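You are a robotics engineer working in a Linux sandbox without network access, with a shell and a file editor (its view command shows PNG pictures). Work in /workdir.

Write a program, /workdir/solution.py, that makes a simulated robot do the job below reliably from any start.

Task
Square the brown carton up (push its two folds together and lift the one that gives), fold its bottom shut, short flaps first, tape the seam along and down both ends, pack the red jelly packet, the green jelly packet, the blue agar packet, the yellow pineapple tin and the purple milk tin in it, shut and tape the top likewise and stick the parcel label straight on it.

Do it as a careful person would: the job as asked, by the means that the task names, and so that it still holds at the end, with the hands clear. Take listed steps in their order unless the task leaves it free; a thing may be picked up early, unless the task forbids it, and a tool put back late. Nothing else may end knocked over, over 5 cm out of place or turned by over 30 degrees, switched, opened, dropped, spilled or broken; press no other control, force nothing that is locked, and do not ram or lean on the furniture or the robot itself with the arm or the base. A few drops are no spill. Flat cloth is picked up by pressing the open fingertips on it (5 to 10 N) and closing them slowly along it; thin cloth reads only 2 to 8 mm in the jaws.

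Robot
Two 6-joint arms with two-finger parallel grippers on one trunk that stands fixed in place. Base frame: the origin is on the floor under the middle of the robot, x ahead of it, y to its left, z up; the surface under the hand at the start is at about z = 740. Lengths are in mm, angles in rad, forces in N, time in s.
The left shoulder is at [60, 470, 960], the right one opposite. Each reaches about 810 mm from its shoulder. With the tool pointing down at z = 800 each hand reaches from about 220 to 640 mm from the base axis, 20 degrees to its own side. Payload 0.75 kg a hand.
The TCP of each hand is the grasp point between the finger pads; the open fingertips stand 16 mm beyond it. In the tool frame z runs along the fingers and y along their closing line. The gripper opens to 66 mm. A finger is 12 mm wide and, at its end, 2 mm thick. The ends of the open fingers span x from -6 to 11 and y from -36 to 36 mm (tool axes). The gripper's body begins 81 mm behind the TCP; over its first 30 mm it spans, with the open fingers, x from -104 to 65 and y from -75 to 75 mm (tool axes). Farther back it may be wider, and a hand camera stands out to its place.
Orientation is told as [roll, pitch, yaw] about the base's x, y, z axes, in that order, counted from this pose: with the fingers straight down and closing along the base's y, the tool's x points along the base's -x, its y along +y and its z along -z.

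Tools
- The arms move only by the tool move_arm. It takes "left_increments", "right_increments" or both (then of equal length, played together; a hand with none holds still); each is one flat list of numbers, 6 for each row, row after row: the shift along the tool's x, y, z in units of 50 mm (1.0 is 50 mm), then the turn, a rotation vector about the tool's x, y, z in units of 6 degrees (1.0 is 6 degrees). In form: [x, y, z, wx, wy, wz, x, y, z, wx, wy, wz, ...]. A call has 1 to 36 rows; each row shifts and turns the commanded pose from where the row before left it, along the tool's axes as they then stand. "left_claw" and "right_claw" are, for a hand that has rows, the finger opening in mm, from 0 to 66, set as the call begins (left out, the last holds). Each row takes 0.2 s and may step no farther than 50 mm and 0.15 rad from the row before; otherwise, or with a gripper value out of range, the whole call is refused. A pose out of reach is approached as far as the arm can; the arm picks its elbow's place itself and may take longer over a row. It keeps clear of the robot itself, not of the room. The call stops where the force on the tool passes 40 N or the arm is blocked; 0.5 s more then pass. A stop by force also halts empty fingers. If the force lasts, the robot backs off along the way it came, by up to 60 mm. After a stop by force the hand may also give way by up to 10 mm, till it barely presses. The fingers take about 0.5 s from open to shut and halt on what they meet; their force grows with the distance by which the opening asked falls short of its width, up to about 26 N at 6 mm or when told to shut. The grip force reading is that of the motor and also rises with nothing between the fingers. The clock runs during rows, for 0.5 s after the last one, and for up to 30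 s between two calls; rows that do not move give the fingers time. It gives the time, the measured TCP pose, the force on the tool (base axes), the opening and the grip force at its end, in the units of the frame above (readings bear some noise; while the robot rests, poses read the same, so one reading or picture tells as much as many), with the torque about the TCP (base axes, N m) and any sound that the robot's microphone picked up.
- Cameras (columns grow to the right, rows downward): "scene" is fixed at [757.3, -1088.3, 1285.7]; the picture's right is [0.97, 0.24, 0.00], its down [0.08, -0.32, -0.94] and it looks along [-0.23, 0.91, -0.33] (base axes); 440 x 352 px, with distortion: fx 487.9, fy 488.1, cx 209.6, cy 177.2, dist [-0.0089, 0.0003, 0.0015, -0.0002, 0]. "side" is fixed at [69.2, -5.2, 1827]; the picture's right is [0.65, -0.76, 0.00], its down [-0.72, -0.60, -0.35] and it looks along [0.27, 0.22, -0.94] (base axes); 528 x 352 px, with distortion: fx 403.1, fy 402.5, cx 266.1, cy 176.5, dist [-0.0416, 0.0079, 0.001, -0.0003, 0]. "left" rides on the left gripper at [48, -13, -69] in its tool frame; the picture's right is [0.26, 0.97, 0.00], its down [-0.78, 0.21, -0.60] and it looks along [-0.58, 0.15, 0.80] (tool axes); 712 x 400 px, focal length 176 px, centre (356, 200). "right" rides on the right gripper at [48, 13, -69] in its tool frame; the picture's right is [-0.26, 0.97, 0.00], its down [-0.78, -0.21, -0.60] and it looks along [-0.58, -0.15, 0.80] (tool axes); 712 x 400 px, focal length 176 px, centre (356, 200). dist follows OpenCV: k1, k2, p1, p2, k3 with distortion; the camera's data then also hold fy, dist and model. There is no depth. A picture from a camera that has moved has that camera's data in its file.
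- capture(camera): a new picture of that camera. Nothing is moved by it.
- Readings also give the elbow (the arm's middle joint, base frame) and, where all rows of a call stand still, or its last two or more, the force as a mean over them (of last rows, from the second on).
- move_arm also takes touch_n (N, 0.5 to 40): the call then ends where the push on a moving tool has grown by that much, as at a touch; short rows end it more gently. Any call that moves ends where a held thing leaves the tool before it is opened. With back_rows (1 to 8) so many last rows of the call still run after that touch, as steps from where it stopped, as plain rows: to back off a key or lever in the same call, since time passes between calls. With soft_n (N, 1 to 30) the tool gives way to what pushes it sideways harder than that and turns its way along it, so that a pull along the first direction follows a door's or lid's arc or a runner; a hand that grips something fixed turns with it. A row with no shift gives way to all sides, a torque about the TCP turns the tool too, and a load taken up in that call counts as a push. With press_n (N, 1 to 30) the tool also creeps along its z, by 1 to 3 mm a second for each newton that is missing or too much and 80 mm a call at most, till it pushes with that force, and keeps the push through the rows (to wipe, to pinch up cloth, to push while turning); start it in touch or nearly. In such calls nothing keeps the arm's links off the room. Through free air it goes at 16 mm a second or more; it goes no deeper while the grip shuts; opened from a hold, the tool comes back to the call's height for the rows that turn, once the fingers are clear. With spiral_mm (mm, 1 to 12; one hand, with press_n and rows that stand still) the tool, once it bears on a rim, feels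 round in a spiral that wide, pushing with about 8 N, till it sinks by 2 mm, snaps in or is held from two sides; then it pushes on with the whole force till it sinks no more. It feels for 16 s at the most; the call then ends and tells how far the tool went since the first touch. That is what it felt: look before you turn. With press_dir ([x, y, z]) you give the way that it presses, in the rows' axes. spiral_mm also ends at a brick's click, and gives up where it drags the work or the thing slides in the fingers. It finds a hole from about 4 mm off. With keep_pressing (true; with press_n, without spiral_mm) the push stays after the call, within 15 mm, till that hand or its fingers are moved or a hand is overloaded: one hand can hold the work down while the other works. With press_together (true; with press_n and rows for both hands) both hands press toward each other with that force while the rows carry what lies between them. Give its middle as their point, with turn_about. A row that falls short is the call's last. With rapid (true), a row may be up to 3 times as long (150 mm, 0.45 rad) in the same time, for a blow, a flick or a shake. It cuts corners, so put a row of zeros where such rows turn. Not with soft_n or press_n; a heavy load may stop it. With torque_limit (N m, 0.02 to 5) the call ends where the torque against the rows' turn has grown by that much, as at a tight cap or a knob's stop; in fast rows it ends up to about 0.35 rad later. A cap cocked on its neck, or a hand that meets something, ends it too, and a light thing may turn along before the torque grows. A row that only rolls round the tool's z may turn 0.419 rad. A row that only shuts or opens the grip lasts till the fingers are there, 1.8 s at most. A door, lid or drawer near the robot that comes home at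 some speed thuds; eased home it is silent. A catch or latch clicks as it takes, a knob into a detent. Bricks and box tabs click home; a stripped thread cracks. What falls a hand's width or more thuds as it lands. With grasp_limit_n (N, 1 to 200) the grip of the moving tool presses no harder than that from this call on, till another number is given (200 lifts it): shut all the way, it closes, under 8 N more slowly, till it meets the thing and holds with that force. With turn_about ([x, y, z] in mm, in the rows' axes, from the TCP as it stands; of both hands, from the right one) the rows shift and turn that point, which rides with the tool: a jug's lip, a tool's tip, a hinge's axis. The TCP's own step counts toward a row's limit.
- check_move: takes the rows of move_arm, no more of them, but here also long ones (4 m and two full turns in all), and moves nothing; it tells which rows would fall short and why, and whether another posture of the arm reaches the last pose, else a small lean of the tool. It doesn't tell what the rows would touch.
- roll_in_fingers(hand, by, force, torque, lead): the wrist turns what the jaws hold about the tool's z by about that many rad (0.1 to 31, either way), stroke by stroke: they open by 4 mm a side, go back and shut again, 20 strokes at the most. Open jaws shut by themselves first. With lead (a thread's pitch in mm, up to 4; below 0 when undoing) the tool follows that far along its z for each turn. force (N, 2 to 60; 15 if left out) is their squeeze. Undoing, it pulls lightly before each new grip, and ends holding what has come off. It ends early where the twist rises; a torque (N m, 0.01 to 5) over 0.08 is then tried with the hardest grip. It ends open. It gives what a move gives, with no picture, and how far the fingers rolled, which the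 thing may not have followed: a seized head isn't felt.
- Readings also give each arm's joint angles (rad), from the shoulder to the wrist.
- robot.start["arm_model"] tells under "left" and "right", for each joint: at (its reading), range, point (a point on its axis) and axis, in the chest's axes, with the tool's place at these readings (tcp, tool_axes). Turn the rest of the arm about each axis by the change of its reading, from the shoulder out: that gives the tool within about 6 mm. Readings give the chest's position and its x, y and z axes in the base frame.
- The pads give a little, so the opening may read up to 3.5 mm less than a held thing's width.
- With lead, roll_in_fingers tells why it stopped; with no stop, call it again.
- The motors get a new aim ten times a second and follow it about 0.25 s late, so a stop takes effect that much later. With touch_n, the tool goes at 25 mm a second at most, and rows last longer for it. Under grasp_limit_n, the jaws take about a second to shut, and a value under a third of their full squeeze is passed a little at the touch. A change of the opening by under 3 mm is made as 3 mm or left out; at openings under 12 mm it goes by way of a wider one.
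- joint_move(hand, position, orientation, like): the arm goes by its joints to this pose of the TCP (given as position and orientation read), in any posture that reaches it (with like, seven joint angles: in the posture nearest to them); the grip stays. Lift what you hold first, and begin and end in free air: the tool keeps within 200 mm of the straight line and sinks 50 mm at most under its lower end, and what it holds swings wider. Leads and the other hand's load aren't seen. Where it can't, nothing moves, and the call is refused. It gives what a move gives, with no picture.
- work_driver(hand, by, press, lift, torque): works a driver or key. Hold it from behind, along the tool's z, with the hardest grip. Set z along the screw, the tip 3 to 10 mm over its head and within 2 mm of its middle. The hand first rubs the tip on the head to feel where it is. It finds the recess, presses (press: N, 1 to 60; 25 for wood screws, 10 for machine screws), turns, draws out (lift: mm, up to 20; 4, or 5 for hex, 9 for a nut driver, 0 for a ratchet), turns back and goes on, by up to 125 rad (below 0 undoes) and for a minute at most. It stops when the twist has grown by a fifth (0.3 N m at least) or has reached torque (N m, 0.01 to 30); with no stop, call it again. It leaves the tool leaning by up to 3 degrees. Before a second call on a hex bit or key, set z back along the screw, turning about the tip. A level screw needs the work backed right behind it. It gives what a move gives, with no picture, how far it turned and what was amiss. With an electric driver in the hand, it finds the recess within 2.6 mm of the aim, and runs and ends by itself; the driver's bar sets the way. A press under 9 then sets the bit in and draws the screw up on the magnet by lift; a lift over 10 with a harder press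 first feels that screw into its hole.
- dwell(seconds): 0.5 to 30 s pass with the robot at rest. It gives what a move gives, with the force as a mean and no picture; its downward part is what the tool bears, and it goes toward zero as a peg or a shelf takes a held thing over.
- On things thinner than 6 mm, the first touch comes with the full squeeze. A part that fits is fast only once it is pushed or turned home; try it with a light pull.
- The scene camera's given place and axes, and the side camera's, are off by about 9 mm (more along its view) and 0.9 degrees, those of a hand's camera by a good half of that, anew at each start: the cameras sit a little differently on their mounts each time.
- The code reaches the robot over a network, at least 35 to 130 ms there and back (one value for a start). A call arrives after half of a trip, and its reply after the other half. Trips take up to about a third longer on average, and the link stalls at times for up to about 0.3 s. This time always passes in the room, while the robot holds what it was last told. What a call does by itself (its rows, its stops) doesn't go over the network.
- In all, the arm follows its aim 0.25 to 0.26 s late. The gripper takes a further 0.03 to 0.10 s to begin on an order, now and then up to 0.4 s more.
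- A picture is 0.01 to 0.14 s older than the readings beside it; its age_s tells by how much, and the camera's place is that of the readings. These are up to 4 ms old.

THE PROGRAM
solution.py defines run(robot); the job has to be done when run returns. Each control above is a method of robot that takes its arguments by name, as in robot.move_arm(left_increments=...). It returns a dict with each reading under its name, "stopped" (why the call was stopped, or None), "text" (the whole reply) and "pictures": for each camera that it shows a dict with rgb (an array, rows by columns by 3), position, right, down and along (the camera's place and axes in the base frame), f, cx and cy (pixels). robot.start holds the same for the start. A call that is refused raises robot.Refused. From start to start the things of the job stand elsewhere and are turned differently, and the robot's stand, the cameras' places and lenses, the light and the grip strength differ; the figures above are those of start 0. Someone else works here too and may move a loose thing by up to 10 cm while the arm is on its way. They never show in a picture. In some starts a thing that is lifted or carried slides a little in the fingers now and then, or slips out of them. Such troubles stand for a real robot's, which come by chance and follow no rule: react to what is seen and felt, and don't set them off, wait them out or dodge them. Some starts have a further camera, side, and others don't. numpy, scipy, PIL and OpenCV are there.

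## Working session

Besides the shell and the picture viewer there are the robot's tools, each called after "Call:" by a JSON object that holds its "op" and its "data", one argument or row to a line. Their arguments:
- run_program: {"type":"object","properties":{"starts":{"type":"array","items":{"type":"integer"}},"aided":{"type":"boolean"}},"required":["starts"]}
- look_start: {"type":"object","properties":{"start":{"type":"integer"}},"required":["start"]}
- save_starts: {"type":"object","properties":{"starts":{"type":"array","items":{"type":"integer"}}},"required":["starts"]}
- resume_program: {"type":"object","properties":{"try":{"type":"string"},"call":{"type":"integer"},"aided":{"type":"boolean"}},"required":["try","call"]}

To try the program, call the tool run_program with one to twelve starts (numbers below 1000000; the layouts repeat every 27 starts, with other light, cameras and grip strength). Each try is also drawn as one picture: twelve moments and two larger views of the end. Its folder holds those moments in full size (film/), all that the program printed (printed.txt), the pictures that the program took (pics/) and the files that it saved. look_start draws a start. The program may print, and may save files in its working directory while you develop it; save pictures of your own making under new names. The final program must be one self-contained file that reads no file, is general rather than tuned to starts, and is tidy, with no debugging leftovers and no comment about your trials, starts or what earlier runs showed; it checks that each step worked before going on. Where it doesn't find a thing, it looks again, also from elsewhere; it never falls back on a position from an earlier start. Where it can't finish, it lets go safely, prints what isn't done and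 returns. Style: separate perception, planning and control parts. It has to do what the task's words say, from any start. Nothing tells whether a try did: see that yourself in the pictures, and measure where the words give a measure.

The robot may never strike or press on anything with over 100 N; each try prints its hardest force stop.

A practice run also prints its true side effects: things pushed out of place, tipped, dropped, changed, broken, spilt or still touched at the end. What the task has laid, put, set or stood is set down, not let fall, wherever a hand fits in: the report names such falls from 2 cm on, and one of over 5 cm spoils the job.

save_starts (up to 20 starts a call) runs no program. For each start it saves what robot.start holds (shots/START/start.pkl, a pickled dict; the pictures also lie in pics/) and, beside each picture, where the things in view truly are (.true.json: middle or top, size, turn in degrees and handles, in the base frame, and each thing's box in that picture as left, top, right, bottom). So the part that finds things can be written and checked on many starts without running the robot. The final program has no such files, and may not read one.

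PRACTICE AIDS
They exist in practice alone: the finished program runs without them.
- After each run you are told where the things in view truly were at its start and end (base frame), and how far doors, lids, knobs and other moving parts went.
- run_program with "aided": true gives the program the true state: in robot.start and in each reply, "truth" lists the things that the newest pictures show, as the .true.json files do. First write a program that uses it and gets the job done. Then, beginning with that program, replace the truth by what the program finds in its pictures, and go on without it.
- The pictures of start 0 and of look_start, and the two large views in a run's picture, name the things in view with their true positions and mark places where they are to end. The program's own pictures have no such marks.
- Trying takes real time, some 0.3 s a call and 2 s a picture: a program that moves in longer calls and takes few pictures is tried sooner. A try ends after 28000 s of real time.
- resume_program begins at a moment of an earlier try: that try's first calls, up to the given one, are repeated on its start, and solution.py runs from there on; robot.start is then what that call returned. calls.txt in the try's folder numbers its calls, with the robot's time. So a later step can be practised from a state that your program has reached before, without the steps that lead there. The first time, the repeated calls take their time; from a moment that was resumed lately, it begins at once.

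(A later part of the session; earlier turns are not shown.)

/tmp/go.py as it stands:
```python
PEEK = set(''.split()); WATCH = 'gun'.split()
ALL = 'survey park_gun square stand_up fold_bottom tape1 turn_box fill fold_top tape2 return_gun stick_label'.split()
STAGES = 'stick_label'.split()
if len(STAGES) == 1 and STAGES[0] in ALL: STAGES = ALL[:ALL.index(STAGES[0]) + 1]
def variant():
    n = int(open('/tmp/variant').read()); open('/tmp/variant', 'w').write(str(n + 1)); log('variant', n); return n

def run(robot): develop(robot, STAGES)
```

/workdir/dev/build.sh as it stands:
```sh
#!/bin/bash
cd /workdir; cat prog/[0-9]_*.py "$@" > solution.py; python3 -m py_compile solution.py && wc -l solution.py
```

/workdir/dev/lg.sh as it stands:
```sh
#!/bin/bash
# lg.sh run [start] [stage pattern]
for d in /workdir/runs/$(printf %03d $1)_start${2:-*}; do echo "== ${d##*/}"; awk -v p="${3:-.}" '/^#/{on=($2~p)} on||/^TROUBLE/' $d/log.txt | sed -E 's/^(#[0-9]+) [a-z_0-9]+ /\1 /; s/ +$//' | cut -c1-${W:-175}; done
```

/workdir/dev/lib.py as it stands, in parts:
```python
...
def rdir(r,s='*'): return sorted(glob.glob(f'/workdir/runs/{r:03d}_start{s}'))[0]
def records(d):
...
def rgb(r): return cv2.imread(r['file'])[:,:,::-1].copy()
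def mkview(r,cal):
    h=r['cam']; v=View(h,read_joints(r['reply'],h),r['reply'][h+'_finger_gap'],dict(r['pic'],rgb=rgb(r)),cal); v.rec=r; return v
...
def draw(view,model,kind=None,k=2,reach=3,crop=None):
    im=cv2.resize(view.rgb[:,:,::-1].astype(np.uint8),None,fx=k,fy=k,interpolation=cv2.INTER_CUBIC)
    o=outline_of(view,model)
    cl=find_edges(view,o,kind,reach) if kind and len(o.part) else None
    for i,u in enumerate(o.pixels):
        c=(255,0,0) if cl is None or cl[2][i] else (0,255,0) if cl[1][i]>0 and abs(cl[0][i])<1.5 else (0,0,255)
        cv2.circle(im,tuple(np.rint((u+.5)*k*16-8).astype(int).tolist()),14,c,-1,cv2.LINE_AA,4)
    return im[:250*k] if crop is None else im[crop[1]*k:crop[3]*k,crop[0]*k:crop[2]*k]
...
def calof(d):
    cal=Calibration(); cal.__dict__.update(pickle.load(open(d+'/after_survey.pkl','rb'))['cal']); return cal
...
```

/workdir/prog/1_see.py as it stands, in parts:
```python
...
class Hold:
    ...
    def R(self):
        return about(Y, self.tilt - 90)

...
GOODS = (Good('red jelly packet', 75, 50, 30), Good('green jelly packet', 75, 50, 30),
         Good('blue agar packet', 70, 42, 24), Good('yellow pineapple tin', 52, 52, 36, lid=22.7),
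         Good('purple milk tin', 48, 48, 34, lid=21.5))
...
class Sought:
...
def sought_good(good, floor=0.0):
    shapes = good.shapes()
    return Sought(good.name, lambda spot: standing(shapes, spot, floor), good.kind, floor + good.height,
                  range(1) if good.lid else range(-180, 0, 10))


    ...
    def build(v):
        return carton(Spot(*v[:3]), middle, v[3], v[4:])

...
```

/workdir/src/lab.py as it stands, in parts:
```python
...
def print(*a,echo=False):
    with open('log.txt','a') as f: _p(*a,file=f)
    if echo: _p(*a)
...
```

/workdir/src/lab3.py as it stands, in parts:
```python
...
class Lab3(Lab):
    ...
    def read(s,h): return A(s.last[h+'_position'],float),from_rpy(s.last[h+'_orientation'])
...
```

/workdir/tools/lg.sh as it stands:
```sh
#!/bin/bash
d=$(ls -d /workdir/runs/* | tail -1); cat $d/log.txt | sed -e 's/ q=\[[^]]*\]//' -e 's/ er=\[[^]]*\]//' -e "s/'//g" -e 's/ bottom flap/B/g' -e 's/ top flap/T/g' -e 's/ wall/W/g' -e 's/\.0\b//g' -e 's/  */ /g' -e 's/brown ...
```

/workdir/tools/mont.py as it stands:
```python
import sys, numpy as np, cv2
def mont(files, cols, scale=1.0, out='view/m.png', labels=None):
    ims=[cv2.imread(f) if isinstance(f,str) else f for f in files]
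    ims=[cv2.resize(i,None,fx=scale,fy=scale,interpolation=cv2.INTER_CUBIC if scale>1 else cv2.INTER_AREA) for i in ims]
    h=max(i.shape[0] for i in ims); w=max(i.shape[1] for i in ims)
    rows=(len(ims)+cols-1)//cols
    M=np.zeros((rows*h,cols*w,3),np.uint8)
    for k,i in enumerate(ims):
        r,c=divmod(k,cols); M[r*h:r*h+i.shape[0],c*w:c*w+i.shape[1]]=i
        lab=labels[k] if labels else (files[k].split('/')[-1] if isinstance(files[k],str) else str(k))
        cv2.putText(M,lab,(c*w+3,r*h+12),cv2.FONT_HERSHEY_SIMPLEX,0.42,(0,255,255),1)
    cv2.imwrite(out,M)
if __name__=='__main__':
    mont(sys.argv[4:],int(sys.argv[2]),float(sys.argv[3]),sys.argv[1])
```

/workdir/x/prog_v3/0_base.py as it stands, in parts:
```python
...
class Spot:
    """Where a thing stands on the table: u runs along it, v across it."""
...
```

```bash
cd /workdir && dev/lg.sh 138 1025 fill | cut -c1-200 | head -90; cat dev/lib.py | head -120
```

```text
== 138_start1025
#177 l [351 63 937] e[0 0 0] F[-2 6 0] g5/0 | r [455 -61 939] e[-2 0 1] F[-5 -5 1] g4/0
#178 l [301 122 865] e[0 0 5] F[0 -1 5] g5/0 | r [502 -111 862] e[-6 10 3] F[0 2 5] g3/0
#179 l [306 116 963] e[0 0 2] F[0 -2 -4] g5/0 | r [502 -112 966] e[0 2 4] F[1 0 -5] g4/0
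#180 l [443 44 943] e[-1 -2 4] F[-1 1 3] g5/0 | r [365 -36 945] e[-1 2 5] F[5 7 -1] g4/0
#181 l [495 83 867] e[-8 -14 7] F[-2 -4 6] g4/0 | r [306 -85 868] e[-1 3 8] F[2 2 7] g4/0
#182 l [497 91 966] e[1 0 3] F[1 -1 -4] g5/0 | r [313 -80 966] e[-1 3 3] F[0 2 -5] g4/0
#183 l [370 120 1005] e[0 -1 -2] F[6 -7 -1] g66/0 | r [368 -111 1011] e[-2 1 4] F[-6 -5 -1] g66/0
   fit card [412  15 -50  92 -37 -38 -37 -36] m0.95 n288 s0.4
#186 l [343 309 842] e[-4 0 -2] F[2 0 3] g66/0
   fit red [ 337  268 -100] m0.83 n95 s0.6
#188 l [338 293 816] e[-4 0 -1] F[1 0 4] g63/0
#189 l [336 267 771] e[-1 -1 2] F[-2 1 1] g60/0
#190 l [337 265 770] e[0 -2 1] F[0 0 2] g30/10
   LETGO Mishap('the fingers do not hold the red jelly packet')
#191 l [338 266 770] e[1 -2 1] F[-2 0 1] g66/0 | r [370 -111 1013] e[-1 2 6] F[-4 -2 0] g66/0
#192 r [364 -137 1052] e[1 1 3] F[1 1 -4] g66/0
#194 l [341 291 1002] e[0 1 2] F[1 -1 -4] g66/0
#196 l [375 132 1008] e[1 0 1] F[0 0 3] g66/0
   fit card [412  14 -50  92 -37 -39 -37 -36] m0.97 n139 s0.7
   CHECK shows_in_box False
#198 l [343 308 844] e[-2 1 0] F[1 0 4] g66/0
   fit red [ 205  305 -140] m0.63 n40 s1.2
#200 l [235 330 842] e[0 -1 -2] F[0 0 3] g66/0
   fit red [193 333 -90] m0.65 n20 s1.0
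#202 l [207 367 871] e[0 -1 27] F[1 1 3] g66/0  STOP left hand out of reach, approached as far as the arm can
#203 l [202 333 917] e[-5 3 -4] F[1 0 4] g66/0
   fit red None
#205 l [201 453 911] e[-6 0 55] F[0 1 3] g66/0  STOP left hand out of reach, approached as far as the arm can
#206 l [152 404 957] e[25 13 69] F[4 2 1] g66/0  STOP left hand out of reach, approached as far as the arm can
#207 l [281 391 890] e[-6 -1 2] F[1 0 3] g66/0
   fit red None
#209 l [199 420 940] e[-8 0 -1] F[1 0 4] g66/0
   fit red None
#211 l [285 297 1060] e[-5 2 1] F[-3 4 -4] g66/0 | r [289 -296 1060] e[-1 -1 1] F[-2 -2 -5] g66/0
#214 l [378 231 1043] e[-2 5 -2] F[-6 4 -2] g66/0 | r [380 -224 1043] e[0 2 -1] F[-6 -5 -2] g66/0
#217 l [463 165 1033] e[-4 5 1] F[-6 5 -1] g66/0 | r [467 -159 1034] e[0 1 2] F[-7 -5 -3] g66/0
#220 l [567 395 1036] e[1 2 4] F[-7 0 -2] g66/0 | r [569 -396 1027] e[3 -2 -5] F[4 1 -2] g66/0
#223 l [455 410 1043] e[-2 0 -1] F[9 0 2] g66/0 | r [459 -412 1044] e[2 -2 0] F[8 1 1] g66/0
#226 l [344 428 1058] e[-1 1 -1] F[6 -2 2] g66/0 | r [344 -428 1061] e[-1 -1 2] F[7 1 2] g66/0
#229 r [533 -563 842] e[-1 1 -2] F[1 -1 3] g66/0
   fit red None
#231 r [575 -562 924] e[2 2 3] F[1 -1 4] g66/0
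   fit red None
#233 r [449 -566 855] e[0 -2 0] F[1 0 4] g66/0
   fit red None
#235 r [510 -648 888] e[-1 -4 0] F[0 0 2] g66/0
   fit red None
#237 r [509 -481 890] e[-2 3 1] F[0 0 3] g66/0
   fit red None
#239 r [480 -564 942] e[-2 0 0] F[-1 0 3] g66/0
   fit red None
#241 l [285 299 1058] e[-4 3 0] F[4 -1 0] g66/0 | r [287 -296 1055] e[-2 -1 -3] F[2 1 -3] g66/0
#244 l [380 226 1047] e[0 -1 2] F[-4 3 -2] g66/0 | r [379 -226 1045] e[-2 0 1] F[-4 -3 -2] g66/0
#247 l [466 161 1033] e[-1 0 1] F[-7 5 -1] g66/0 | r [464 -159 1034] e[-3 1 1] F[-7 -5 -3] g66/0
#250 l [565 398 1034] e[0 4 1] F[-6 0 -3] g66/0 | r [565 -396 1030] e[0 -3 -2] F[6 0 -2] g66/0
#253 l [455 412 1045] e[-3 2 1] F[5 -1 0] g66/0 | r [456 -413 1046] e[-2 -3 1] F[8 0 0] g66/0
#256 l [344 428 1057] e[-2 1 -1] F[7 -2 3] g66/0 | r [342 -432 1056] e[-3 -5 -2] F[7 1 2] g66/0
#259 r [531 -564 842] e[-3 0 -2] F[1 -1 3] g66/0
   fit red None
#261 r [571 -562 925] e[-2 2 4] F[0 0 3] g66/0
   fit red None
#263 r [448 -565 855] e[-1 -1 0] F[1 -2 3] g66/0
   fit red None
#265 r [507 -647 889] e[-3 -3 1] F[1 0 4] g66/0
   fit red None
#267 r [511 -484 891] e[0 0 2] F[1 0 4] g66/0
   fit red None
#269 r [479 -565 942] e[-3 -1 1] F[1 0 2] g66/0
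   fit red None
#271 l [284 299 1057] e[-5 3 -1] F[0 0 -3] g66/0 | r [289 -296 1058] e[0 -1 -1] F[2 0 -3] g66/0
#274 l [378 226 1044] e[-2 -1 0] F[-4 4 -1] g66/0 | r [379 -228 1047] e[-1 -2 2] F[-6 -4 -3] g66/0
#277 l [463 161 1033] e[-4 0 1] F[-7 5 -2] g66/0 | r [465 -161 1034] e[-2 0 2] F[-7 -5 -2] g66/0
#280 l [563 394 1031] e[-2 0 -2] F[4 0 1] g66/0 | r [566 -394 1028] e[0 0 -4] F[11 1 2] g66/0
#283 l [453 411 1044] e[-5 1 0] F[8 -2 1] g66/0 | r [452 -411 1043] e[-5 -1 -1] F[6 0 0] g66/0
#286 l [341 427 1057] e[-5 0 -2] F[6 -1 1] g66/0 | r [341 -428 1058] e[-4 -1 -1] F[7 1 2] g66/0
TROUBLE fill Trouble('the red jelly packet is not to be found')
      T [462.0, 66.0, 787.0] y-50 t90 sh ? b:?,?,?,? t:-36,-38,-38,-36 red tape gun[472.0, -560.0, 767.0] y-180.0 t176
import sys,glob,json,pickle,time
for f in sorted(glob.glob('/workdir/prog/[0-9]_*.py')): exec(compile(open(f).read(),f,'exec'))
np.set_printoptions(precision=2,suppress=True,linewidth=220)
sys.path.insert(0,'/workdir/tools')
from mont import mont
def rdir(r,s='*'): return sorted(glob.glob(f'/workdir/runs/{r:03d}_start{s}'))[0]
def records(d):
    f=open(d+'/views.pkl','rb'); out=[]
    while True:
        try: out.append(pickle.load(f))
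        except EOFError: break
    for cam in ('left','right','scene','side'):
        rs=[r for r in out if r['cam']==cam]; fs=sorted(glob.glob(f'{d}/pics/*_{cam}.png'),key=lambda f:int(f.split('/')[-1].split('_')[0]))
        for r,f in zip(rs[::-1],fs[::-1]): r['file']=f
    return out
def rgb(r): return cv2.imread(r['file'])[:,:,::-1].copy()
def mkview(r,cal):
    h=r['cam']; v=View(h,read_joints(r['reply'],h),r['reply'][h+'_finger_gap'],dict(r['pic'],rgb=rgb(r)),cal); v.rec=r; return v
def alltruth(recs):
    T={}
    for r in recs[::-1]: T.update(r['seen'])
    return T
def draw(view,model,kind=None,k=2,reach=3,crop=None):
    im=cv2.resize(view.rgb[:,:,::-1].astype(np.uint8),None,fx=k,fy=k,interpolation=cv2.INTER_CUBIC)
    o=outline_of(view,model)
    cl=find_edges(view,o,kind,reach) if kind and len(o.part) else None
    for i,u in enumerate(o.pixels):
        c=(255,0,0) if cl is None or cl[2][i] else (0,255,0) if cl[1][i]>0 and abs(cl[0][i])<1.5 else (0,0,255)
        cv2.circle(im,tuple(np.rint((u+.5)*k*16-8).astype(int).tolist()),14,c,-1,cv2.LINE_AA,4)
    return im[:250*k] if crop is None else im[crop[1]*k:crop[3]*k,crop[0]*k:crop[2]*k]
SETS=[(74,7)]+[(75,s) for s in (42,56,64,72,48,79)]
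def calof(d):
    cal=Calibration(); cal.__dict__.update(pickle.load(open(d+'/after_survey.pkl','rb'))['cal']); return cal
def jobof(d,stage): return pickle.load(open(f'{d}/after_{stage}.pkl','rb'))['job']
```

```bash
cd /workdir && ls runs/138_start1025/pics | sed -n 60,100p | tr '\n' ' '; cat tools/mont.py; grep -n "" runs/138_start1025/calls.txt | sed -n 186,200p | cut -c1-200; dev/lg.sh 138 1023 fill | grep -B8 -A22 LETGO | cut -c1-160
```

```text
070_left.png 071_right.json 071_right.png 079_left.json 079_left.png 080_right.json 080_right.png 098_left.json 098_left.png 099_right.json 099_right.png 117_left.json 117_left.png 118_right.json 118_right.png 127_left.json 127_left.png 128_right.json 128_right.png 137_left.json 137_left.png 138_right.json 138_right.png 141_right.json 141_right.png 151_left.json 151_left.png 153_left.json 153_left.png 184_left.json 184_left.png 185_right.json 185_right.png 187_left.json 187_left.png 188_right.json 188_right.png 200_left.json 200_left.png 202_right.json 202_right.png import sys, numpy as np, cv2
def mont(files, cols, scale=1.0, out='view/m.png', labels=None):
    ims=[cv2.imread(f) if isinstance(f,str) else f for f in files]
    ims=[cv2.resize(i,None,fx=scale,fy=scale,interpolation=cv2.INTER_CUBIC if scale>1 else cv2.INTER_AREA) for i in ims]
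    h=max(i.shape[0] for i in ims); w=max(i.shape[1] for i in ims)
    rows=(len(ims)+cols-1)//cols
    M=np.zeros((rows*h,cols*w,3),np.uint8)
    for k,i in enumerate(ims):
        r,c=divmod(k,cols); M[r*h:r*h+i.shape[0],c*w:c*w+i.shape[1]]=i
        lab=labels[k] if labels else (files[k].split('/')[-1] if isinstance(files[k],str) else str(k))
        cv2.putText(M,lab,(c*w+3,r*h+12),cv2.FONT_HERSHEY_SIMPLEX,0.42,(0,255,255),1)
    cv2.imwrite(out,M)
if __name__=='__main__':
    mont(sys.argv[4:],int(sys.argv[2]),float(sys.argv[3]),sys.argv[1])
186:186 462.6 s move_arm
187:187 462.8 s capture
188:188 464.7 s move_arm
189:189 467.8 s move_arm
190:190 472.2 s move_arm
191:191 473.9 s move_arm
192:192 475.5 s move_arm
193:193 476.9 s joint_move
194:194 480.9 s move_arm
195:195 482.9 s joint_move
196:196 485.8 s move_arm
197:197 485.9 s capture
198:198 488.9 s move_arm
199:199 489.0 s capture
200:200 492.3 s move_arm
#196 l [472 -21 931] e[-1 -2 1] F[1 0 -6] g56/0
#197 l [373 124 1009] e[0 -2 2] F[7 -7 1] g66/0
   fit card [409   7 -49  93 -39 -40 -37 -37] m0.99 n151 s0.6
#199 l [403 379 846] e[-3 -1 2] F[1 1 4] g66/0
   fit green [405 337 -87] m0.93 n103 s0.5
#201 l [399 360 821] e[-4 -3 4] F[2 0 3] g63/0
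#202 l [402 339 771] e[-2 2 2] F[-5 2 4] g63/0
#203 l [405 338 771] e[0 1 2] F[-4 0 2] g0/0
   LETGO Mishap('the fingers do not hold the green jelly packet')
#204 l [406 337 771] e[1 0 2] F[0 -1 1] g66/0 | r [387 -229 1079] e[2 -3 -1] F[3 2 -1] g66/0
#205 r [384 -259 1118] e[2 0 1] F[0 2 -4] g66/0
#207 l [402 361 999] e[-1 1 -1] F[1 0 -5] g66/0
#209 l [370 124 1007] e[-1 0 0] F[-1 1 2] g66/0
   fit card [409   7 -49  93 -38 -40 -37 -37] m0.99 n154 s0.6
   CHECK shows_in_box False
#211 l [403 377 842] e[0 1 -2] F[2 1 4] g66/0
   fit green [372 286 -85] m1.00 n91 s0.6
#213 l [366 328 842] e[-3 2 -2] F[0 1 3] g66/0
   fit green [371 286 -85] m0.92 n106 s0.5
#215 l [366 314 817] e[-3 2 -1] F[2 -1 3] g60/0
#216 l [371 288 768] e[0 2 -1] F[-4 2 2] g60/0
#217 l [371 287 768] e[0 1 -1] F[-4 1 4] g50/9
#218 l [368 311 954] e[-1 1 -1] F[-1 0 -6] g50/9
#219 r [386 -227 1080] e[1 0 0] F[2 1 4] g66/0
   fit card [411   9 -50  93 -40 -39 -35 -39] m0.96 n191 s0.9
#221 l [429 -59 836] e[0 -2 -1] F[1 -2 2] g50/10
#222 l [428 -58 788] e[-1 -2 2] F[-1 1 4] g50/8
#223 l [427 -58 785] e[-2 -2 -1] F[0 -1 3] g56/0
#224 l [429 -56 935] e[0 1 5] F[0 0 -4] g56/0
#225 l [371 127 1006] e[-2 1 -1] F[7 -5 2] g66/0
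   fit card [410   8 -49  93 -39 -40 -37 -37] m0.97 n156 s0.6
```

```bash
cd /workdir && dev/lg.sh 138 1030 fill | grep -B8 -A18 LETGO | cut -c1-160; dev/lg.sh 138 1031 fill | grep -B8 -A18 LETGO | cut -c1-160
```

```text
#273 l [367 120 1005] e[0 0 -1] F[7 -6 0] g66/0 | r [369 -111 1009] e[2 3 2] F[-5 -4 -2] g66/0
   fit card [407  15 -51  92 -39 -39 -37 -36] m0.92 n282 s0.4
#276 l [303 216 844] e[0 -1 0] F[1 0 4] g66/0
   fit red [309 176 -79] m0.89 n96 s0.5
#278 l [300 221 811] e[-2 2 -1] F[2 0 3] g61/0
#279 l [307 187 768] e[-1 1 -1] F[-3 2 5] g61/0
#280 l [307 186 768] e[0 0 -1] F[-3 3 4] g50/9
#281 l [302 217 916] e[ 0 1 -39] F[2 0 1] g20/0  STOP stopped in row 8 (left hand): the held thing left the tool; the commanded pose is now the measured one
   LETGO Stopped('stopped in row 8 (left hand): the held thing left the tool; the commanded pose is now the m
#282 l [301 217 916] e[-1 0 0] F[-2 0 1] g66/0 | r [370 -110 1011] e[0 0 0] F[-2 -2 -1] g66/0
#283 r [361 -135 1050] e[-1 1 -4] F[0 1 -6] g66/0
#285 l [295 249 998] e[-1 1 -2] F[-1 -1 -4] g66/0
#287 l [368 131 1007] e[-1 0 0] F[1 -1 4] g66/0
   fit card [407  14 -51  92 -38 -40 -37 -36] m0.96 n146 s0.6
   CHECK shows_in_box False
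#289 l [303 218 842] e[1 2 -2] F[2 0 3] g66/0
   fit red [305 213 -84] m0.83 n103 s0.5
#291 l [300 253 845] e[-1 -1 1] F[1 0 4] g66/0
   fit red [304 214 -84] m0.83 n96 s0.5
#293 l [293 240 819] e[0 1 0] F[1 0 2] g60/0
#294 l [305 213 771] e[1 -1 -1] F[-3 2 4] g60/0
#295 l [306 211 771] e[1 -2 0] F[-2 3 2] g52/8
#296 l [296 236 956] e[2 -1 1] F[0 0 -5] g52/9
#297 r [383 -220 1080] e[0 0 0] F[1 -1 2] g66/0
   fit card [409  17 -50  91 -41 -39 -35 -38] m0.83 n188 s0.8
#299 l [471 -13 838] e[1 -1 0] F[0 -2 1] g52/9
#300 l [470 -10 789] e[0 2 1] F[0 1 2] g52/9
--
#330 l [347 51 931] e[1 0 1] F[0 0 -4] g48/0
#331 l [373 136 1006] e[1 1 0] F[8 -5 1] g66/0
   fit card [403  20 -52  93 -40 -39 -37 -37] m0.94 n133 s0.6
#333 l [317 346 859] e[1 1 0] F[1 0 4] g66/0
   fit yellow [317 334   0] m1.00 n36 s10.0
#335 l [316 343 830] e[0 1 1] F[1 0 4] g63/0
#336 l [317 336 775] e[-1 2 0] F[0 1 3] g63/0
#337 l [316 336 773] e[-1 2 -2] F[-1 1 1] g0/0
   LETGO Mishap('the fingers do not hold the yellow pineapple tin')
#338 l [316 335 773] e[-1 1 -2] F[-1 0 1] g66/0 | r [385 -218 1081] e[0 2 1] F[-1 -1 0] g66/0
#339 r [379 -253 1115] e[-2 1 -2] F[1 1 -6] g66/0
#341 l [319 342 999] e[2 1 -1] F[-1 -1 -4] g66/0
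#343 l [365 138 1007] e[0 1 0] F[1 0 3] g66/0
   fit card [403  20 -51  92 -38 -40 -37 -36] m0.96 n142 s0.6
   CHECK shows_in_box False
#345 l [316 345 859] e[0 -1 0] F[1 1 3] g66/0
   fit yellow None
#347 l [325 284 918] e[-1 -1 -1] F[1 0 4] g66/0
   fit yellow [291 244   0] m1.00 n36 s10.0
#349 l [288 254 859] e[-1 -2 0] F[1 0 4] g66/0
   fit yellow [291 244   0] m1.00 n36 s10.0
#351 l [293 251 830] e[-2 0 0] F[0 -1 4] g66/0
#352 l [289 245 773] e[-2 1 -2] F[0 1 3] g66/0
#353 l [289 244 773] e[-2 0 -2] F[0 -1 4] g51/9
#354 l [295 250 955] e[0 0 0] F[0 -1 -5] g51/9
#355 r [379 -215 1080] e[0 -1 1] F[1 0 4] g66/0
   fit card [404  24 -51  91 -41 -38 -35 -38] m0.83 n184 s0.9
#212 l [372 136 1005] e[-4 0 -2] F[7 -6 0] g66/0
   fit card [411  18 -50  93 -39 -42 -36 -37] m0.98 n138 s0.6
#214 l [408 308 843] e[-2 5 -1] F[1 0 3] g66/0
   fit green [410 261 -89] m0.95 n106 s0.5
#216 l [408 290 815] e[-2 3 -3] F[1 1 3] g61/0
#217 l [411 265 769] e[1 4 0] F[-5 2 4] g61/0
#218 l [412 264 769] e[2 2 0] F[-4 1 3] g50/8
#219 l [408 285 927] e[-1 0 -28] F[0 0 -1] g18/0  STOP stopped in row 7 (left hand): the held thing left the tool; the commanded pose is now the measured one
   LETGO Stopped('stopped in row 7 (left hand): the held thing left the tool; the commanded pose is now the m
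#220 l [408 285 928] e[0 -1 1] F[-4 0 -1] g66/0 | r [387 -220 1083] e[0 0 0] F[0 0 0] g66/0
#221 r [383 -255 1118] e[0 -2 -3] F[2 1 -5] g66/0
#223 l [408 310 997] e[0 2 -3] F[1 0 -4] g66/0
#225 l [372 136 1006] e[-1 1 -1] F[0 1 1] g66/0
   fit card [411  17 -50  92 -39 -41 -37 -37] m0.97 n139 s0.6
   CHECK shows_in_box False
#227 l [410 304 845] e[0 2 1] F[1 0 2] g66/0
   fit green [416 287 -98] m0.86 n101 s0.5
#229 l [420 327 842] e[-1 1 -2] F[1 0 2] g66/0
   fit green [416 287 -97] m0.92 n101 s0.5
#231 l [418 311 818] e[-1 -1 0] F[1 1 3] g61/0
#232 l [415 286 768] e[-1 0 -1] F[-5 1 3] g61/0
#233 l [415 285 767] e[-1 -1 -2] F[-5 1 3] g50/9
#234 l [419 312 955] e[0 2 0] F[2 0 -5] g50/9
#235 r [386 -218 1078] e[0 -1 -1] F[-4 -3 0] g66/0
   fit card [414  20 -50  92 -41 -40 -36 -38] m0.92 n216 s0.8
#237 l [434 -44 835] e[2 1 -1] F[1 -1 2] g50/8
#238 l [432 -47 789] e[0 -2 3] F[0 -1 4] g50/9
```

```bash
cd /workdir && cat > x/t1.py <<'E'
exec(open('/workdir/dev/lib.py').read())
d=rdir(138,1025); R=records(d)
print(R[0].keys())
for r in R:
    if 180<=r.get('n',r.get('call',0))<=212: print({k:v for k,v in r.items() if k in('n','call','cam','file','stage')}, [ (k,v) for k,v in r['seen'].items() if 'red jelly' in k])
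E
python3 x/t1.py | cut -c1-420; ls runs/138_start1025/pics/*.png | sed -n 45,75p | tr '\n' ' '
```

```text
dict_keys(['n', 'cam', 'tag', 'seen', 'reply', 'pic', 'file'])
{'n': 184, 'cam': 'left', 'file': '/workdir/runs/138_start1025/pics/222_left.png'} [('red jelly packet', {'name': 'red jelly packet', 'centre': [330.0, 269.0, 755.0], 'size': [75.0, 50.0, 30.0], 'yaw': -101.0, 'tilt': 0, 'foot_top_z': [740.0, 770.0]})]
{'n': 185, 'cam': 'right', 'file': '/workdir/runs/138_start1025/pics/223_right.png'} [('red jelly packet', {'name': 'red jelly packet', 'centre': [330.0, 269.0, 755.0], 'size': [75.0, 50.0, 30.0], 'yaw': -101.0, 'tilt': 0, 'foot_top_z': [740.0, 770.0]})]
{'n': 187, 'cam': 'left', 'file': '/workdir/runs/138_start1025/pics/225_left.png'} [('red jelly packet', {'name': 'red jelly packet', 'centre': [330.0, 269.0, 755.0], 'size': [75.0, 50.0, 30.0], 'yaw': -101.0, 'tilt': 0, 'foot_top_z': [740.0, 770.0]})]
{'n': 197, 'cam': 'left', 'file': '/workdir/runs/138_start1025/pics/236_left.png'} [('red jelly packet', {'name': 'red jelly packet', 'centre': [329.0, 259.0, 765.0], 'size': [75.0, 50.0, 30.0], 'yaw': -100.0, 'tilt': 90, 'foot_top_z': [740.0, 790.0]})]
{'n': 199, 'cam': 'left', 'file': '/workdir/runs/138_start1025/pics/238_left.png'} [('red jelly packet', {'name': 'red jelly packet', 'centre': [329.0, 259.0, 765.0], 'size': [75.0, 50.0, 30.0], 'yaw': -100.0, 'tilt': 90, 'foot_top_z': [740.0, 790.0]})]
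{'n': 201, 'cam': 'left', 'file': '/workdir/runs/138_start1025/pics/240_left.png'} [('red jelly packet', {'name': 'red jelly packet', 'centre': [329.0, 259.0, 765.0], 'size': [75.0, 50.0, 30.0], 'yaw': -100.0, 'tilt': 90, 'foot_top_z': [740.0, 790.0]})]
{'n': 204, 'cam': 'left', 'file': '/workdir/runs/138_start1025/pics/243_left.png'} [('red jelly packet', {'name': 'red jelly packet', 'centre': [329.0, 259.0, 765.0], 'size': [75.0, 50.0, 30.0], 'yaw': -100.0, 'tilt': 90, 'foot_top_z': [740.0, 790.0]})]
{'n': 208, 'cam': 'left', 'file': '/workdir/runs/138_start1025/pics/247_left.png'} [('red jelly packet', {'name': 'red jelly packet', 'centre': [329.0, 259.0, 765.0], 'size': [75.0, 50.0, 30.0], 'yaw': -100.0, 'tilt': 90, 'foot_top_z': [740.0, 790.0]})]
{'n': 210, 'cam': 'left', 'file': '/workdir/runs/138_start1025/pics/250_left.png'} [('red jelly packet', {'name': 'red jelly packet', 'centre': [329.0, 259.0, 765.0], 'size': [75.0, 50.0, 30.0], 'yaw': -100.0, 'tilt': 90, 'foot_top_z': [740.0, 790.0]})]
{'n': 212, 'cam': 'left', 'file': '/workdir/runs/138_start1025/pics/252_left.png'} [('red jelly packet', {'name': 'red jelly packet', 'centre': [329.0, 259.0, 765.0], 'size': [75.0, 50.0, 30.0], 'yaw': -100.0, 'tilt': 90, 'foot_top_z': [740.0, 790.0]})]
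runs/138_start1025/pics/184_left.png runs/138_start1025/pics/185_right.png runs/138_start1025/pics/187_left.png runs/138_start1025/pics/188_right.png runs/138_start1025/pics/200_left.png runs/138_start1025/pics/202_right.png runs/138_start1025/pics/212_left.png runs/138_start1025/pics/213_right.png runs/138_start1025/pics/222_left.png runs/138_start1025/pics/223_right.png runs/138_start1025/pics/225_left.png runs/138_start1025/pics/236_left.png runs/138_start1025/pics/238_left.png runs/138_start1025/pics/240_left.png runs/138_start1025/pics/243_left.png runs/138_start1025/pics/247_left.png runs/138_start1025/pics/250_left.png runs/138_start1025/pics/252_left.png runs/138_start1025/pics/253_right.png runs/138_start1025/pics/255_left.png runs/138_start1025/pics/256_right.png runs/138_start1025/pics/258_left.png runs/138_start1025/pics/259_right.png runs/138_start1025/pics/261_left.png runs/138_start1025/pics/262_right.png runs/138_start1025/pics/264_left.png runs/138_start1025/pics/265_right.png runs/138_start1025/pics/267_left.png runs/138_start1025/pics/268_right.png runs/138_start1025/pics/270_right.png runs/138_start1025/pics/272_right.png 
```

```bash
cd /workdir && cat > x/t2.py <<'E'
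exec(open('/workdir/dev/lib.py').read())
d=rdir(138,1025); R=records(d); cal=calof(d)
ims=[]
for n in (187,199,197,204):
    r=[r for r in R if r['n']==n][0]; v=mkview(r,cal)
    ims.append(draw(v,sought_good(GOODS[0]).build(Spot(337,268,-100)),'red',k=2,crop=(180,0,560,230)) if n==187 else cv2.resize(v.rgb[:230,180:560,::-1],None,fx=2,fy=2,interpolation=cv2.INTER_CUBIC))
mont(ims,2,1.0,'view/m.png')
E
python3 x/t2.py
```

```text
(no output)
```

View /workdir/view/m.png

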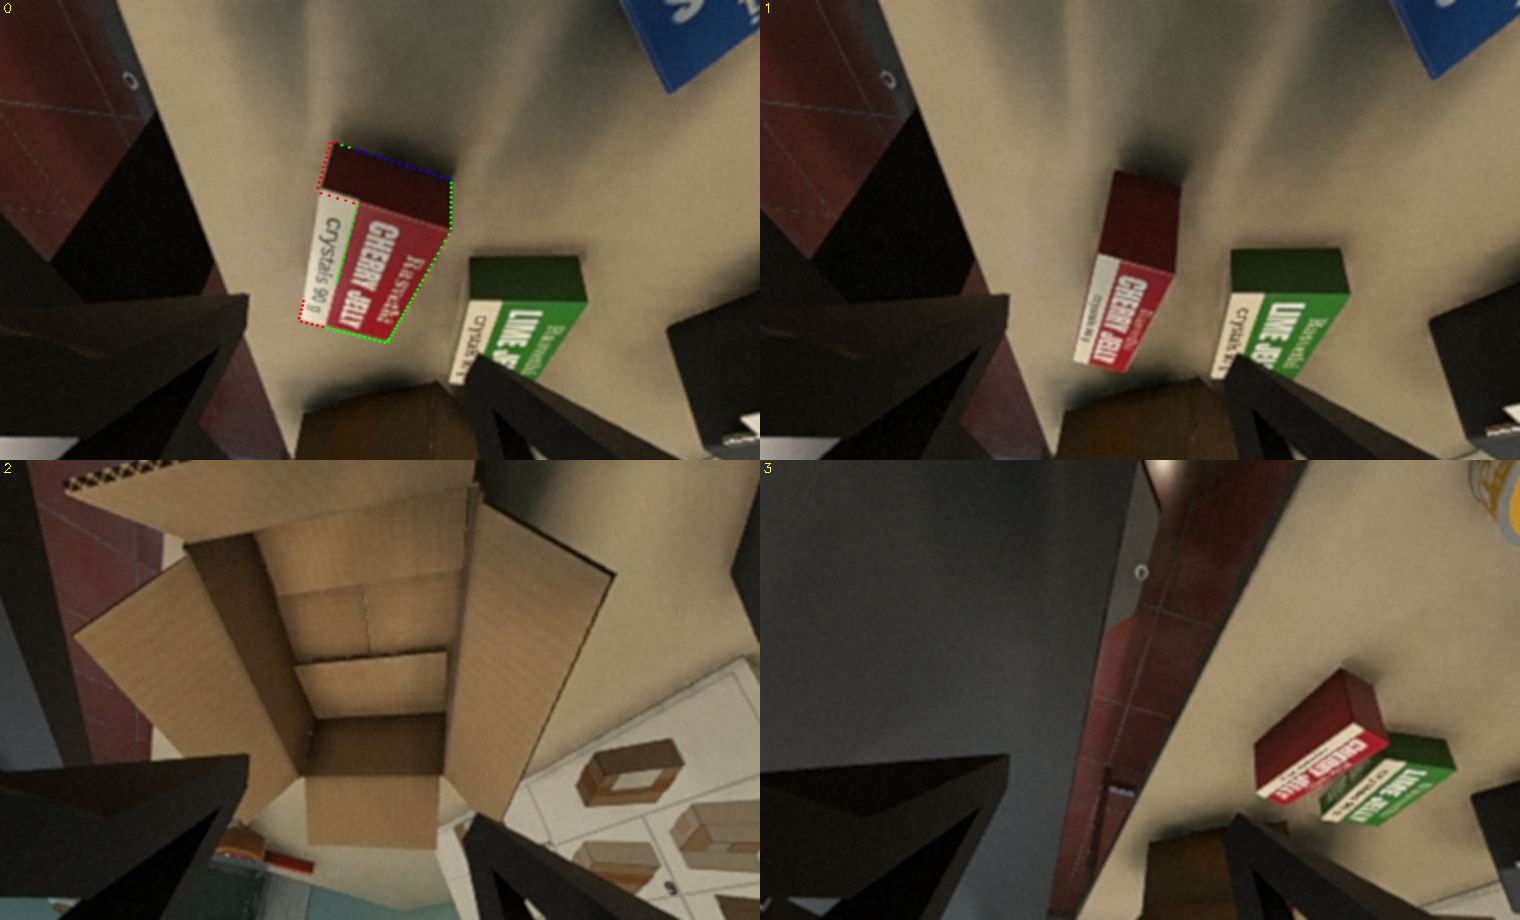

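```bash
cd /workdir && grep -H -E "^#[0-9]+ fill.*held thing left" runs/*/log.txt | cut -c1-110; echo; grep -H -E "LETGO.*do not hold the (red|green|blue|yellow|purple)" runs/*/log.txt | cut -c1-130; echo; ls -d runs/*/after_fill.pkl | wc -l; cat dev/go.sh; cat x/drop.py
```

```text
runs/096_start106/log.txt:#184 fill l [302 232 873] e[-163 250 38] F[2 0 -1] g12/0  STOP stopped in row 5 (lef
runs/096_start106/log.txt:#216 fill l [384 340 855] e[37 296 30] F[0 0 0] g7/0  STOP stopped in row 5 (left ha
runs/096_start128/log.txt:#219 fill l [321 459 952] e[-68 374 111] F[0 0 0] g32/0 thud STOP stopped in row 9 (
runs/102_start172/log.txt:#186 fill l [361 244 842] e[ 1 1 -113] F[-3 1 0] g32/0  STOP stopped in row 4 (left 
runs/102_start184/log.txt:#258 fill l [309 342 878] e[ 0 2 -77] F[-2 0 0] g24/0  STOP stopped in row 5 (left h
runs/138_start1030/log.txt:#281 fill l [302 217 916] e[ 0 1 -39] F[2 0 1] g20/0  STOP stopped in row 8 (left h
runs/138_start1031/log.txt:#219 fill l [408 285 927] e[-1 0 -28] F[0 0 -1] g18/0  STOP stopped in row 7 (left 

runs/102_start179/log.txt:   LETGO Mishap('the fingers do not hold the green jelly packet')
runs/102_start186/log.txt:   LETGO Mishap('the fingers do not hold the green jelly packet')
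runs/102_start187/log.txt:   LETGO Mishap('the fingers do not hold the yellow pineapple tin')
runs/109_start206/log.txt:   LETGO Mishap('the fingers do not hold the purple milk tin')
runs/138_start1023/log.txt:   LETGO Mishap('the fingers do not hold the green jelly packet')
runs/138_start1025/log.txt:   LETGO Mishap('the fingers do not hold the red jelly packet')
runs/138_start1030/log.txt:   LETGO Mishap('the fingers do not hold the yellow pineapple tin')

57
#!/bin/bash
# go.sh "last stage or list" "peek stages" [experiment file]: resumes by itself from the matching saved state
cd /workdir
cat > /tmp/go.py <<Q
PEEK = set('$2'.split()); WATCH = '$WATCH'.split()
ALL = 'survey park_gun square stand_up fold_bottom tape1 turn_box fill fold_top tape2 return_gun stick_label'.split()
STAGES = '$1'.split()
if len(STAGES) == 1 and STAGES[0] in ALL: STAGES = ALL[:ALL.index(STAGES[0]) + 1]
def variant():
    n = int(open('/tmp/variant').read()); open('/tmp/variant', 'w').write(str(n + 1)); log('variant', n); return n
$([ -n "$3" ] && cat $3)
def run(robot): develop(robot, STAGES)
Q
echo ${V:-0} > /tmp/variant
dev/build.sh dev/harness.py /tmp/go.py
DROPS=[(-25,0,0,10),(0,-30,0,10),(-25,0,-50,10),(0,20,100,30),(0,-20,-120,30),(25,0,50,10),(20,5,-100,50),(-20,5,120,50),(0,0,0,60),(0,20,150,20),(0,-20,-160,20),(3,0,30,60),(30,0,0,5),(35,0,-60,5),(40,0,80,5),(-10,0,-100,5)]
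def _drop(self):
    arms=self.arms; v=variant(); R0=arms.robot
    lean,pitch,yaw,up=DROPS[v%len(DROPS)]
    self.ready_gun(); self.grasp_gun(self.gun,TAPE_GRIP); taking=gun_taking(self.gun)
    arms.move({'right': taking[1:-1]}, step=15); arms.stay(['right'], 3, claw=0, grip=FIRM); arms.move({'right': taking[-1]}, step=15)
    arms.carry('right', Load(GUN_WEIGHT, GUN_MIDDLE))
    arms.move({'right': [raised(taking[-1], 40), gun_upright(self.gun)]}, step=20)
    R=about(Z,yaw)@about(X,lean)@about(Y,pitch)@aim(0,GUN_TILT)
    for x,y in ((500,-540),(470,-540),(440,-560),(400,-560),(540,-540),(480,-400)):
        w=reaching(vec(x,y,TABLE+up+12),R,USUAL_HOLD.roller)
        if within_reach('right',raised(w,40)): break
    with suppress(Mishap): arms.move({'right':[replace(raised(w,40),by_joints=True),w]},step=15)
    arms.carry('right'); arms.stay(['right'],8,claw=66)
    self.let_go()
_ff=find_fallen_gun
def find_fallen_gun(views):
    lie,pose=_ff(views); g=JOB.arms.robot.truth['red tape gun']
    log('FALLEN',lie and ([l is lie for l in LIES].index(True),np.round(pose[1]+pose[0]@vec(0,17,0)),round(heading(pose[0][:,0]))),'truth',g['centre'],g['yaw'],g['tilt']); return lie,pose
def _over(self):
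    global JOB; JOB=self
    self.ready_gun(); log('READY',fmt(self.gun),self.flipped)
Job.drop=_drop; Job.over=_over
```

```bash
cd /workdir && ls dev; cat dev/harness*.py 2>/dev/null | head -150
```

```text
build.sh
dry.py
dryjob.py
ends.py
go.sh
harness.py
laystat.py
lg.sh
lib.py
roller.py
sq.py
survey.py
tapestat.py
tapestat2.py
x.sh

# ---------------------------------------------------------------- development harness
import os, pickle, glob, time, builtins
np.set_printoptions(precision=1, suppress=True, linewidth=220)
def log(*a):
    if os.getcwd().startswith('/workdir/runs'):
        with open('log.txt', 'a') as f: builtins.print(*a, file=f)
    else: builtins.print(*a)
class Spy:
    def __init__(s, robot, n=0):
        s.r = robot; s.start = robot.start; s.n = n; s.Refused = robot.Refused; s.last = robot.start
        s.truth = {t['name']: t for t in robot.start.get('truth', [])}; s.seen = dict(s.truth); s.tag = ''; s.pic = 0
    def __getattr__(s, name):
        def call(**k):
            r = getattr(s.r, name)(**k); s.n += 1
            if name == 'capture':
                s.seen = {t['name']: t for t in r.get('truth', [])}; s.truth.update(s.seen)
                c = k['camera']; p = r['pictures'][c]
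                with open('views.pkl', 'ab') as f:
                    pickle.dump(dict(n=s.n, cam=c, tag=s.tag, seen=s.seen, reply={a: b for a, b in s.last.items() if a not in ('pictures', 'truth', 'text', 'arm_model')}, pic={a: b for a, b in p.items() if a != 'rgb'}), f)
            else: s.last = r
            return r
        return call
_move = Arms.move
def _logged(s, ways, *a, **k):
    err = None
    try: _move(s, ways, *a, **k)
    except Stopped as e: err = e
    r = s.reply; out = []
    for h in ways:
        P = s.pose(h); w = ways[h][-1] if isinstance(ways[h], list) else ways[h]
        out.append(f"{h[0]} {np.round(P.p).astype(int)} e{np.round(P.p - w.p).astype(int)} F{np.round(r[h + '_force']).astype(int)} g{r[h + '_finger_gap']:.0f}/{r[h + '_finger_force']:.0f}")
    log(f"#{s.robot.n} {s.robot.tag}", ' | '.join(out).replace('[ ', '[').replace('  ', ' ').replace('  ', ' '), r.get('heard') or '', 'STOP ' + str(err)[:110] if err else '')
    if err: raise err
Arms.move = _logged
def fmt(x):
    if isinstance(x, Spot): return '(%.0f,%.0f,%.0f)' % astuple(x)
    if isinstance(x, Fit): return f'{np.round(x.values).astype(int)} m{x.match:.2f} n{x.count} s{x.spread[:3].max():.1f}'
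    return str(x)
_bf = best_fit
def best_fit(views, build, guesses, spread, kind, *a, **k):
    f = _bf(views, build, guesses, spread, kind, *a, **k); log('   fit', kind, fmt(f)); return f
WATCH = None
def carton_truth(T):
    t = T.get('brown carton') or dict(centre='', yaw=0, tilt='')
    g = lambda n: '%.0f' % T[n]['now'] if n in T else '?'
    return f"{t['centre']} y{t['yaw']:.0f} t{t['tilt']} sh {g('brown carton right wall')} " + ' '.join(e[0] + ':' + ','.join(g(f'brown carton {w} {e} flap') for w in ('front', 'right', 'back', 'left')) for e in ('bottom', 'top'))
def peek(R, cam='scene'):
    R.capture(camera=cam); T = R.seen
    log('      T', carton_truth(T) if 'gun' not in R.tag else '', *[f"{n}{t['centre']} y{t['yaw']} t{t['tilt']}" for n, t in T.items() if WATCH and any(w in n for w in WATCH) and 'centre' in t and 'yaw' in t])
PEEK = set()
_mv = Arms.move
def _peeking(s, *a, **k):
    try: _mv(s, *a, **k)
    finally:
        if s.robot.tag in PEEK: peek(s.robot)
Arms.move = _peeking
_lg = Job.let_go
def _let_go(s):
    import sys; log('   LETGO', repr(sys.exc_info()[1])[:100]); _lg(s)
Job.let_go = _let_go
def _watch(name):
    f = globals()[name]
    def g(*a, **k):
        r = f(*a, **k)
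        if not r if name != 'shows_tape' else r: log('   CHECK', name, r)
        return r
    globals()[name] = g
for _n in 'shows_in_box seam_is_taped ends_are_taped shows_tape fit_to_tape'.split(): _watch(_n)
def has_slid(before, after):
    v = cv2.matchTemplate(after.rgb[72:193, 252:458], before.rgb[90:175, 270:440], cv2.TM_CCOEFF_NORMED).max(); log('   SLID', round(v, 2)); return v < 0.6
def fingerprint(r): return np.r_[r['time'], r['left_position'], r['right_position']]
def develop(robot, stages, resume=None):
    R = Spy(robot); job = Job(R)
    if robot.start['time'] > 0:
        best = None
        for f in sorted(glob.glob('/workdir/runs/*/after_*.pkl'))[-400:]:
            st = pickle.load(open(f, 'rb'))
            if 'print' in st: d = np.abs(st['print'] - fingerprint(robot.start)).sum()
            else:
                try: d = 0.3 + abs(float(open(os.path.dirname(f) + '/calls.txt').readlines()[st['n'] - 1].split()[1]) - robot.start['time'])
                except Exception: continue
            if best is None or d < best[0]: best = (d, f, st)
        d, f, state = best; done = f.split('after_')[1][:-4]; log('RESUMED', f[14:], round(d, 2))
        if d > 2: print('NO MATCH', d); return
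        if done in stages: stages = stages[stages.index(done) + 1:]
        R.n = state['n']; job.calibration.__dict__.update(state['cal'])
        for k, v in state['job'].items(): setattr(job, k, thaw(v))
        for h in HANDS:
            a = job.arms.arm[h]; a.command, q, push, a.drag, load = state['arm'][h]; a.goal = Row(q, push); a.load = Load(*load)
    for name in stages:
        R.tag = name
        try: getattr(job, name.rstrip('12'))()
        except Trouble as e:
            log('TROUBLE', name, repr(e)); print('TROUBLE', name, repr(e)); peek(R); return job
        log('DONE', name, R.n, carton_truth(R.truth)); print(name, R.n, end='; ')
        pickle.dump(dict(n=R.n, print=fingerprint(R.last), cal=job.calibration.__dict__, job={k: freeze(v) for k, v in job.__dict__.items() if k not in ('arms', 'calibration', 'views', 'set_down')},
                         arm={h: (a.command, a.goal.q, a.goal.push, a.drag, astuple(a.load)) for h, a in job.arms.arm.items()}), open(f'after_{name}.pkl', 'wb'))
    return job
def freeze(v):
    if isinstance(v, Box): return ('Box', (freeze(v.spot), v.middle))
    if isinstance(v, (Spot, Good, Hold)): return (type(v).__name__, astuple(v))
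    if isinstance(v, dict): return ('dict', [(freeze(a), freeze(b)) for a, b in v.items()])
    return ('raw', v)
def thaw(v):
    if v[0] == 'Box': return Box(thaw(v[1][0]), v[1][1])
    return v[1] if v[0] == 'raw' else {thaw(a): thaw(b) for a, b in v[1]} if v[0] == 'dict' else globals()[v[0]](*v[1])
```

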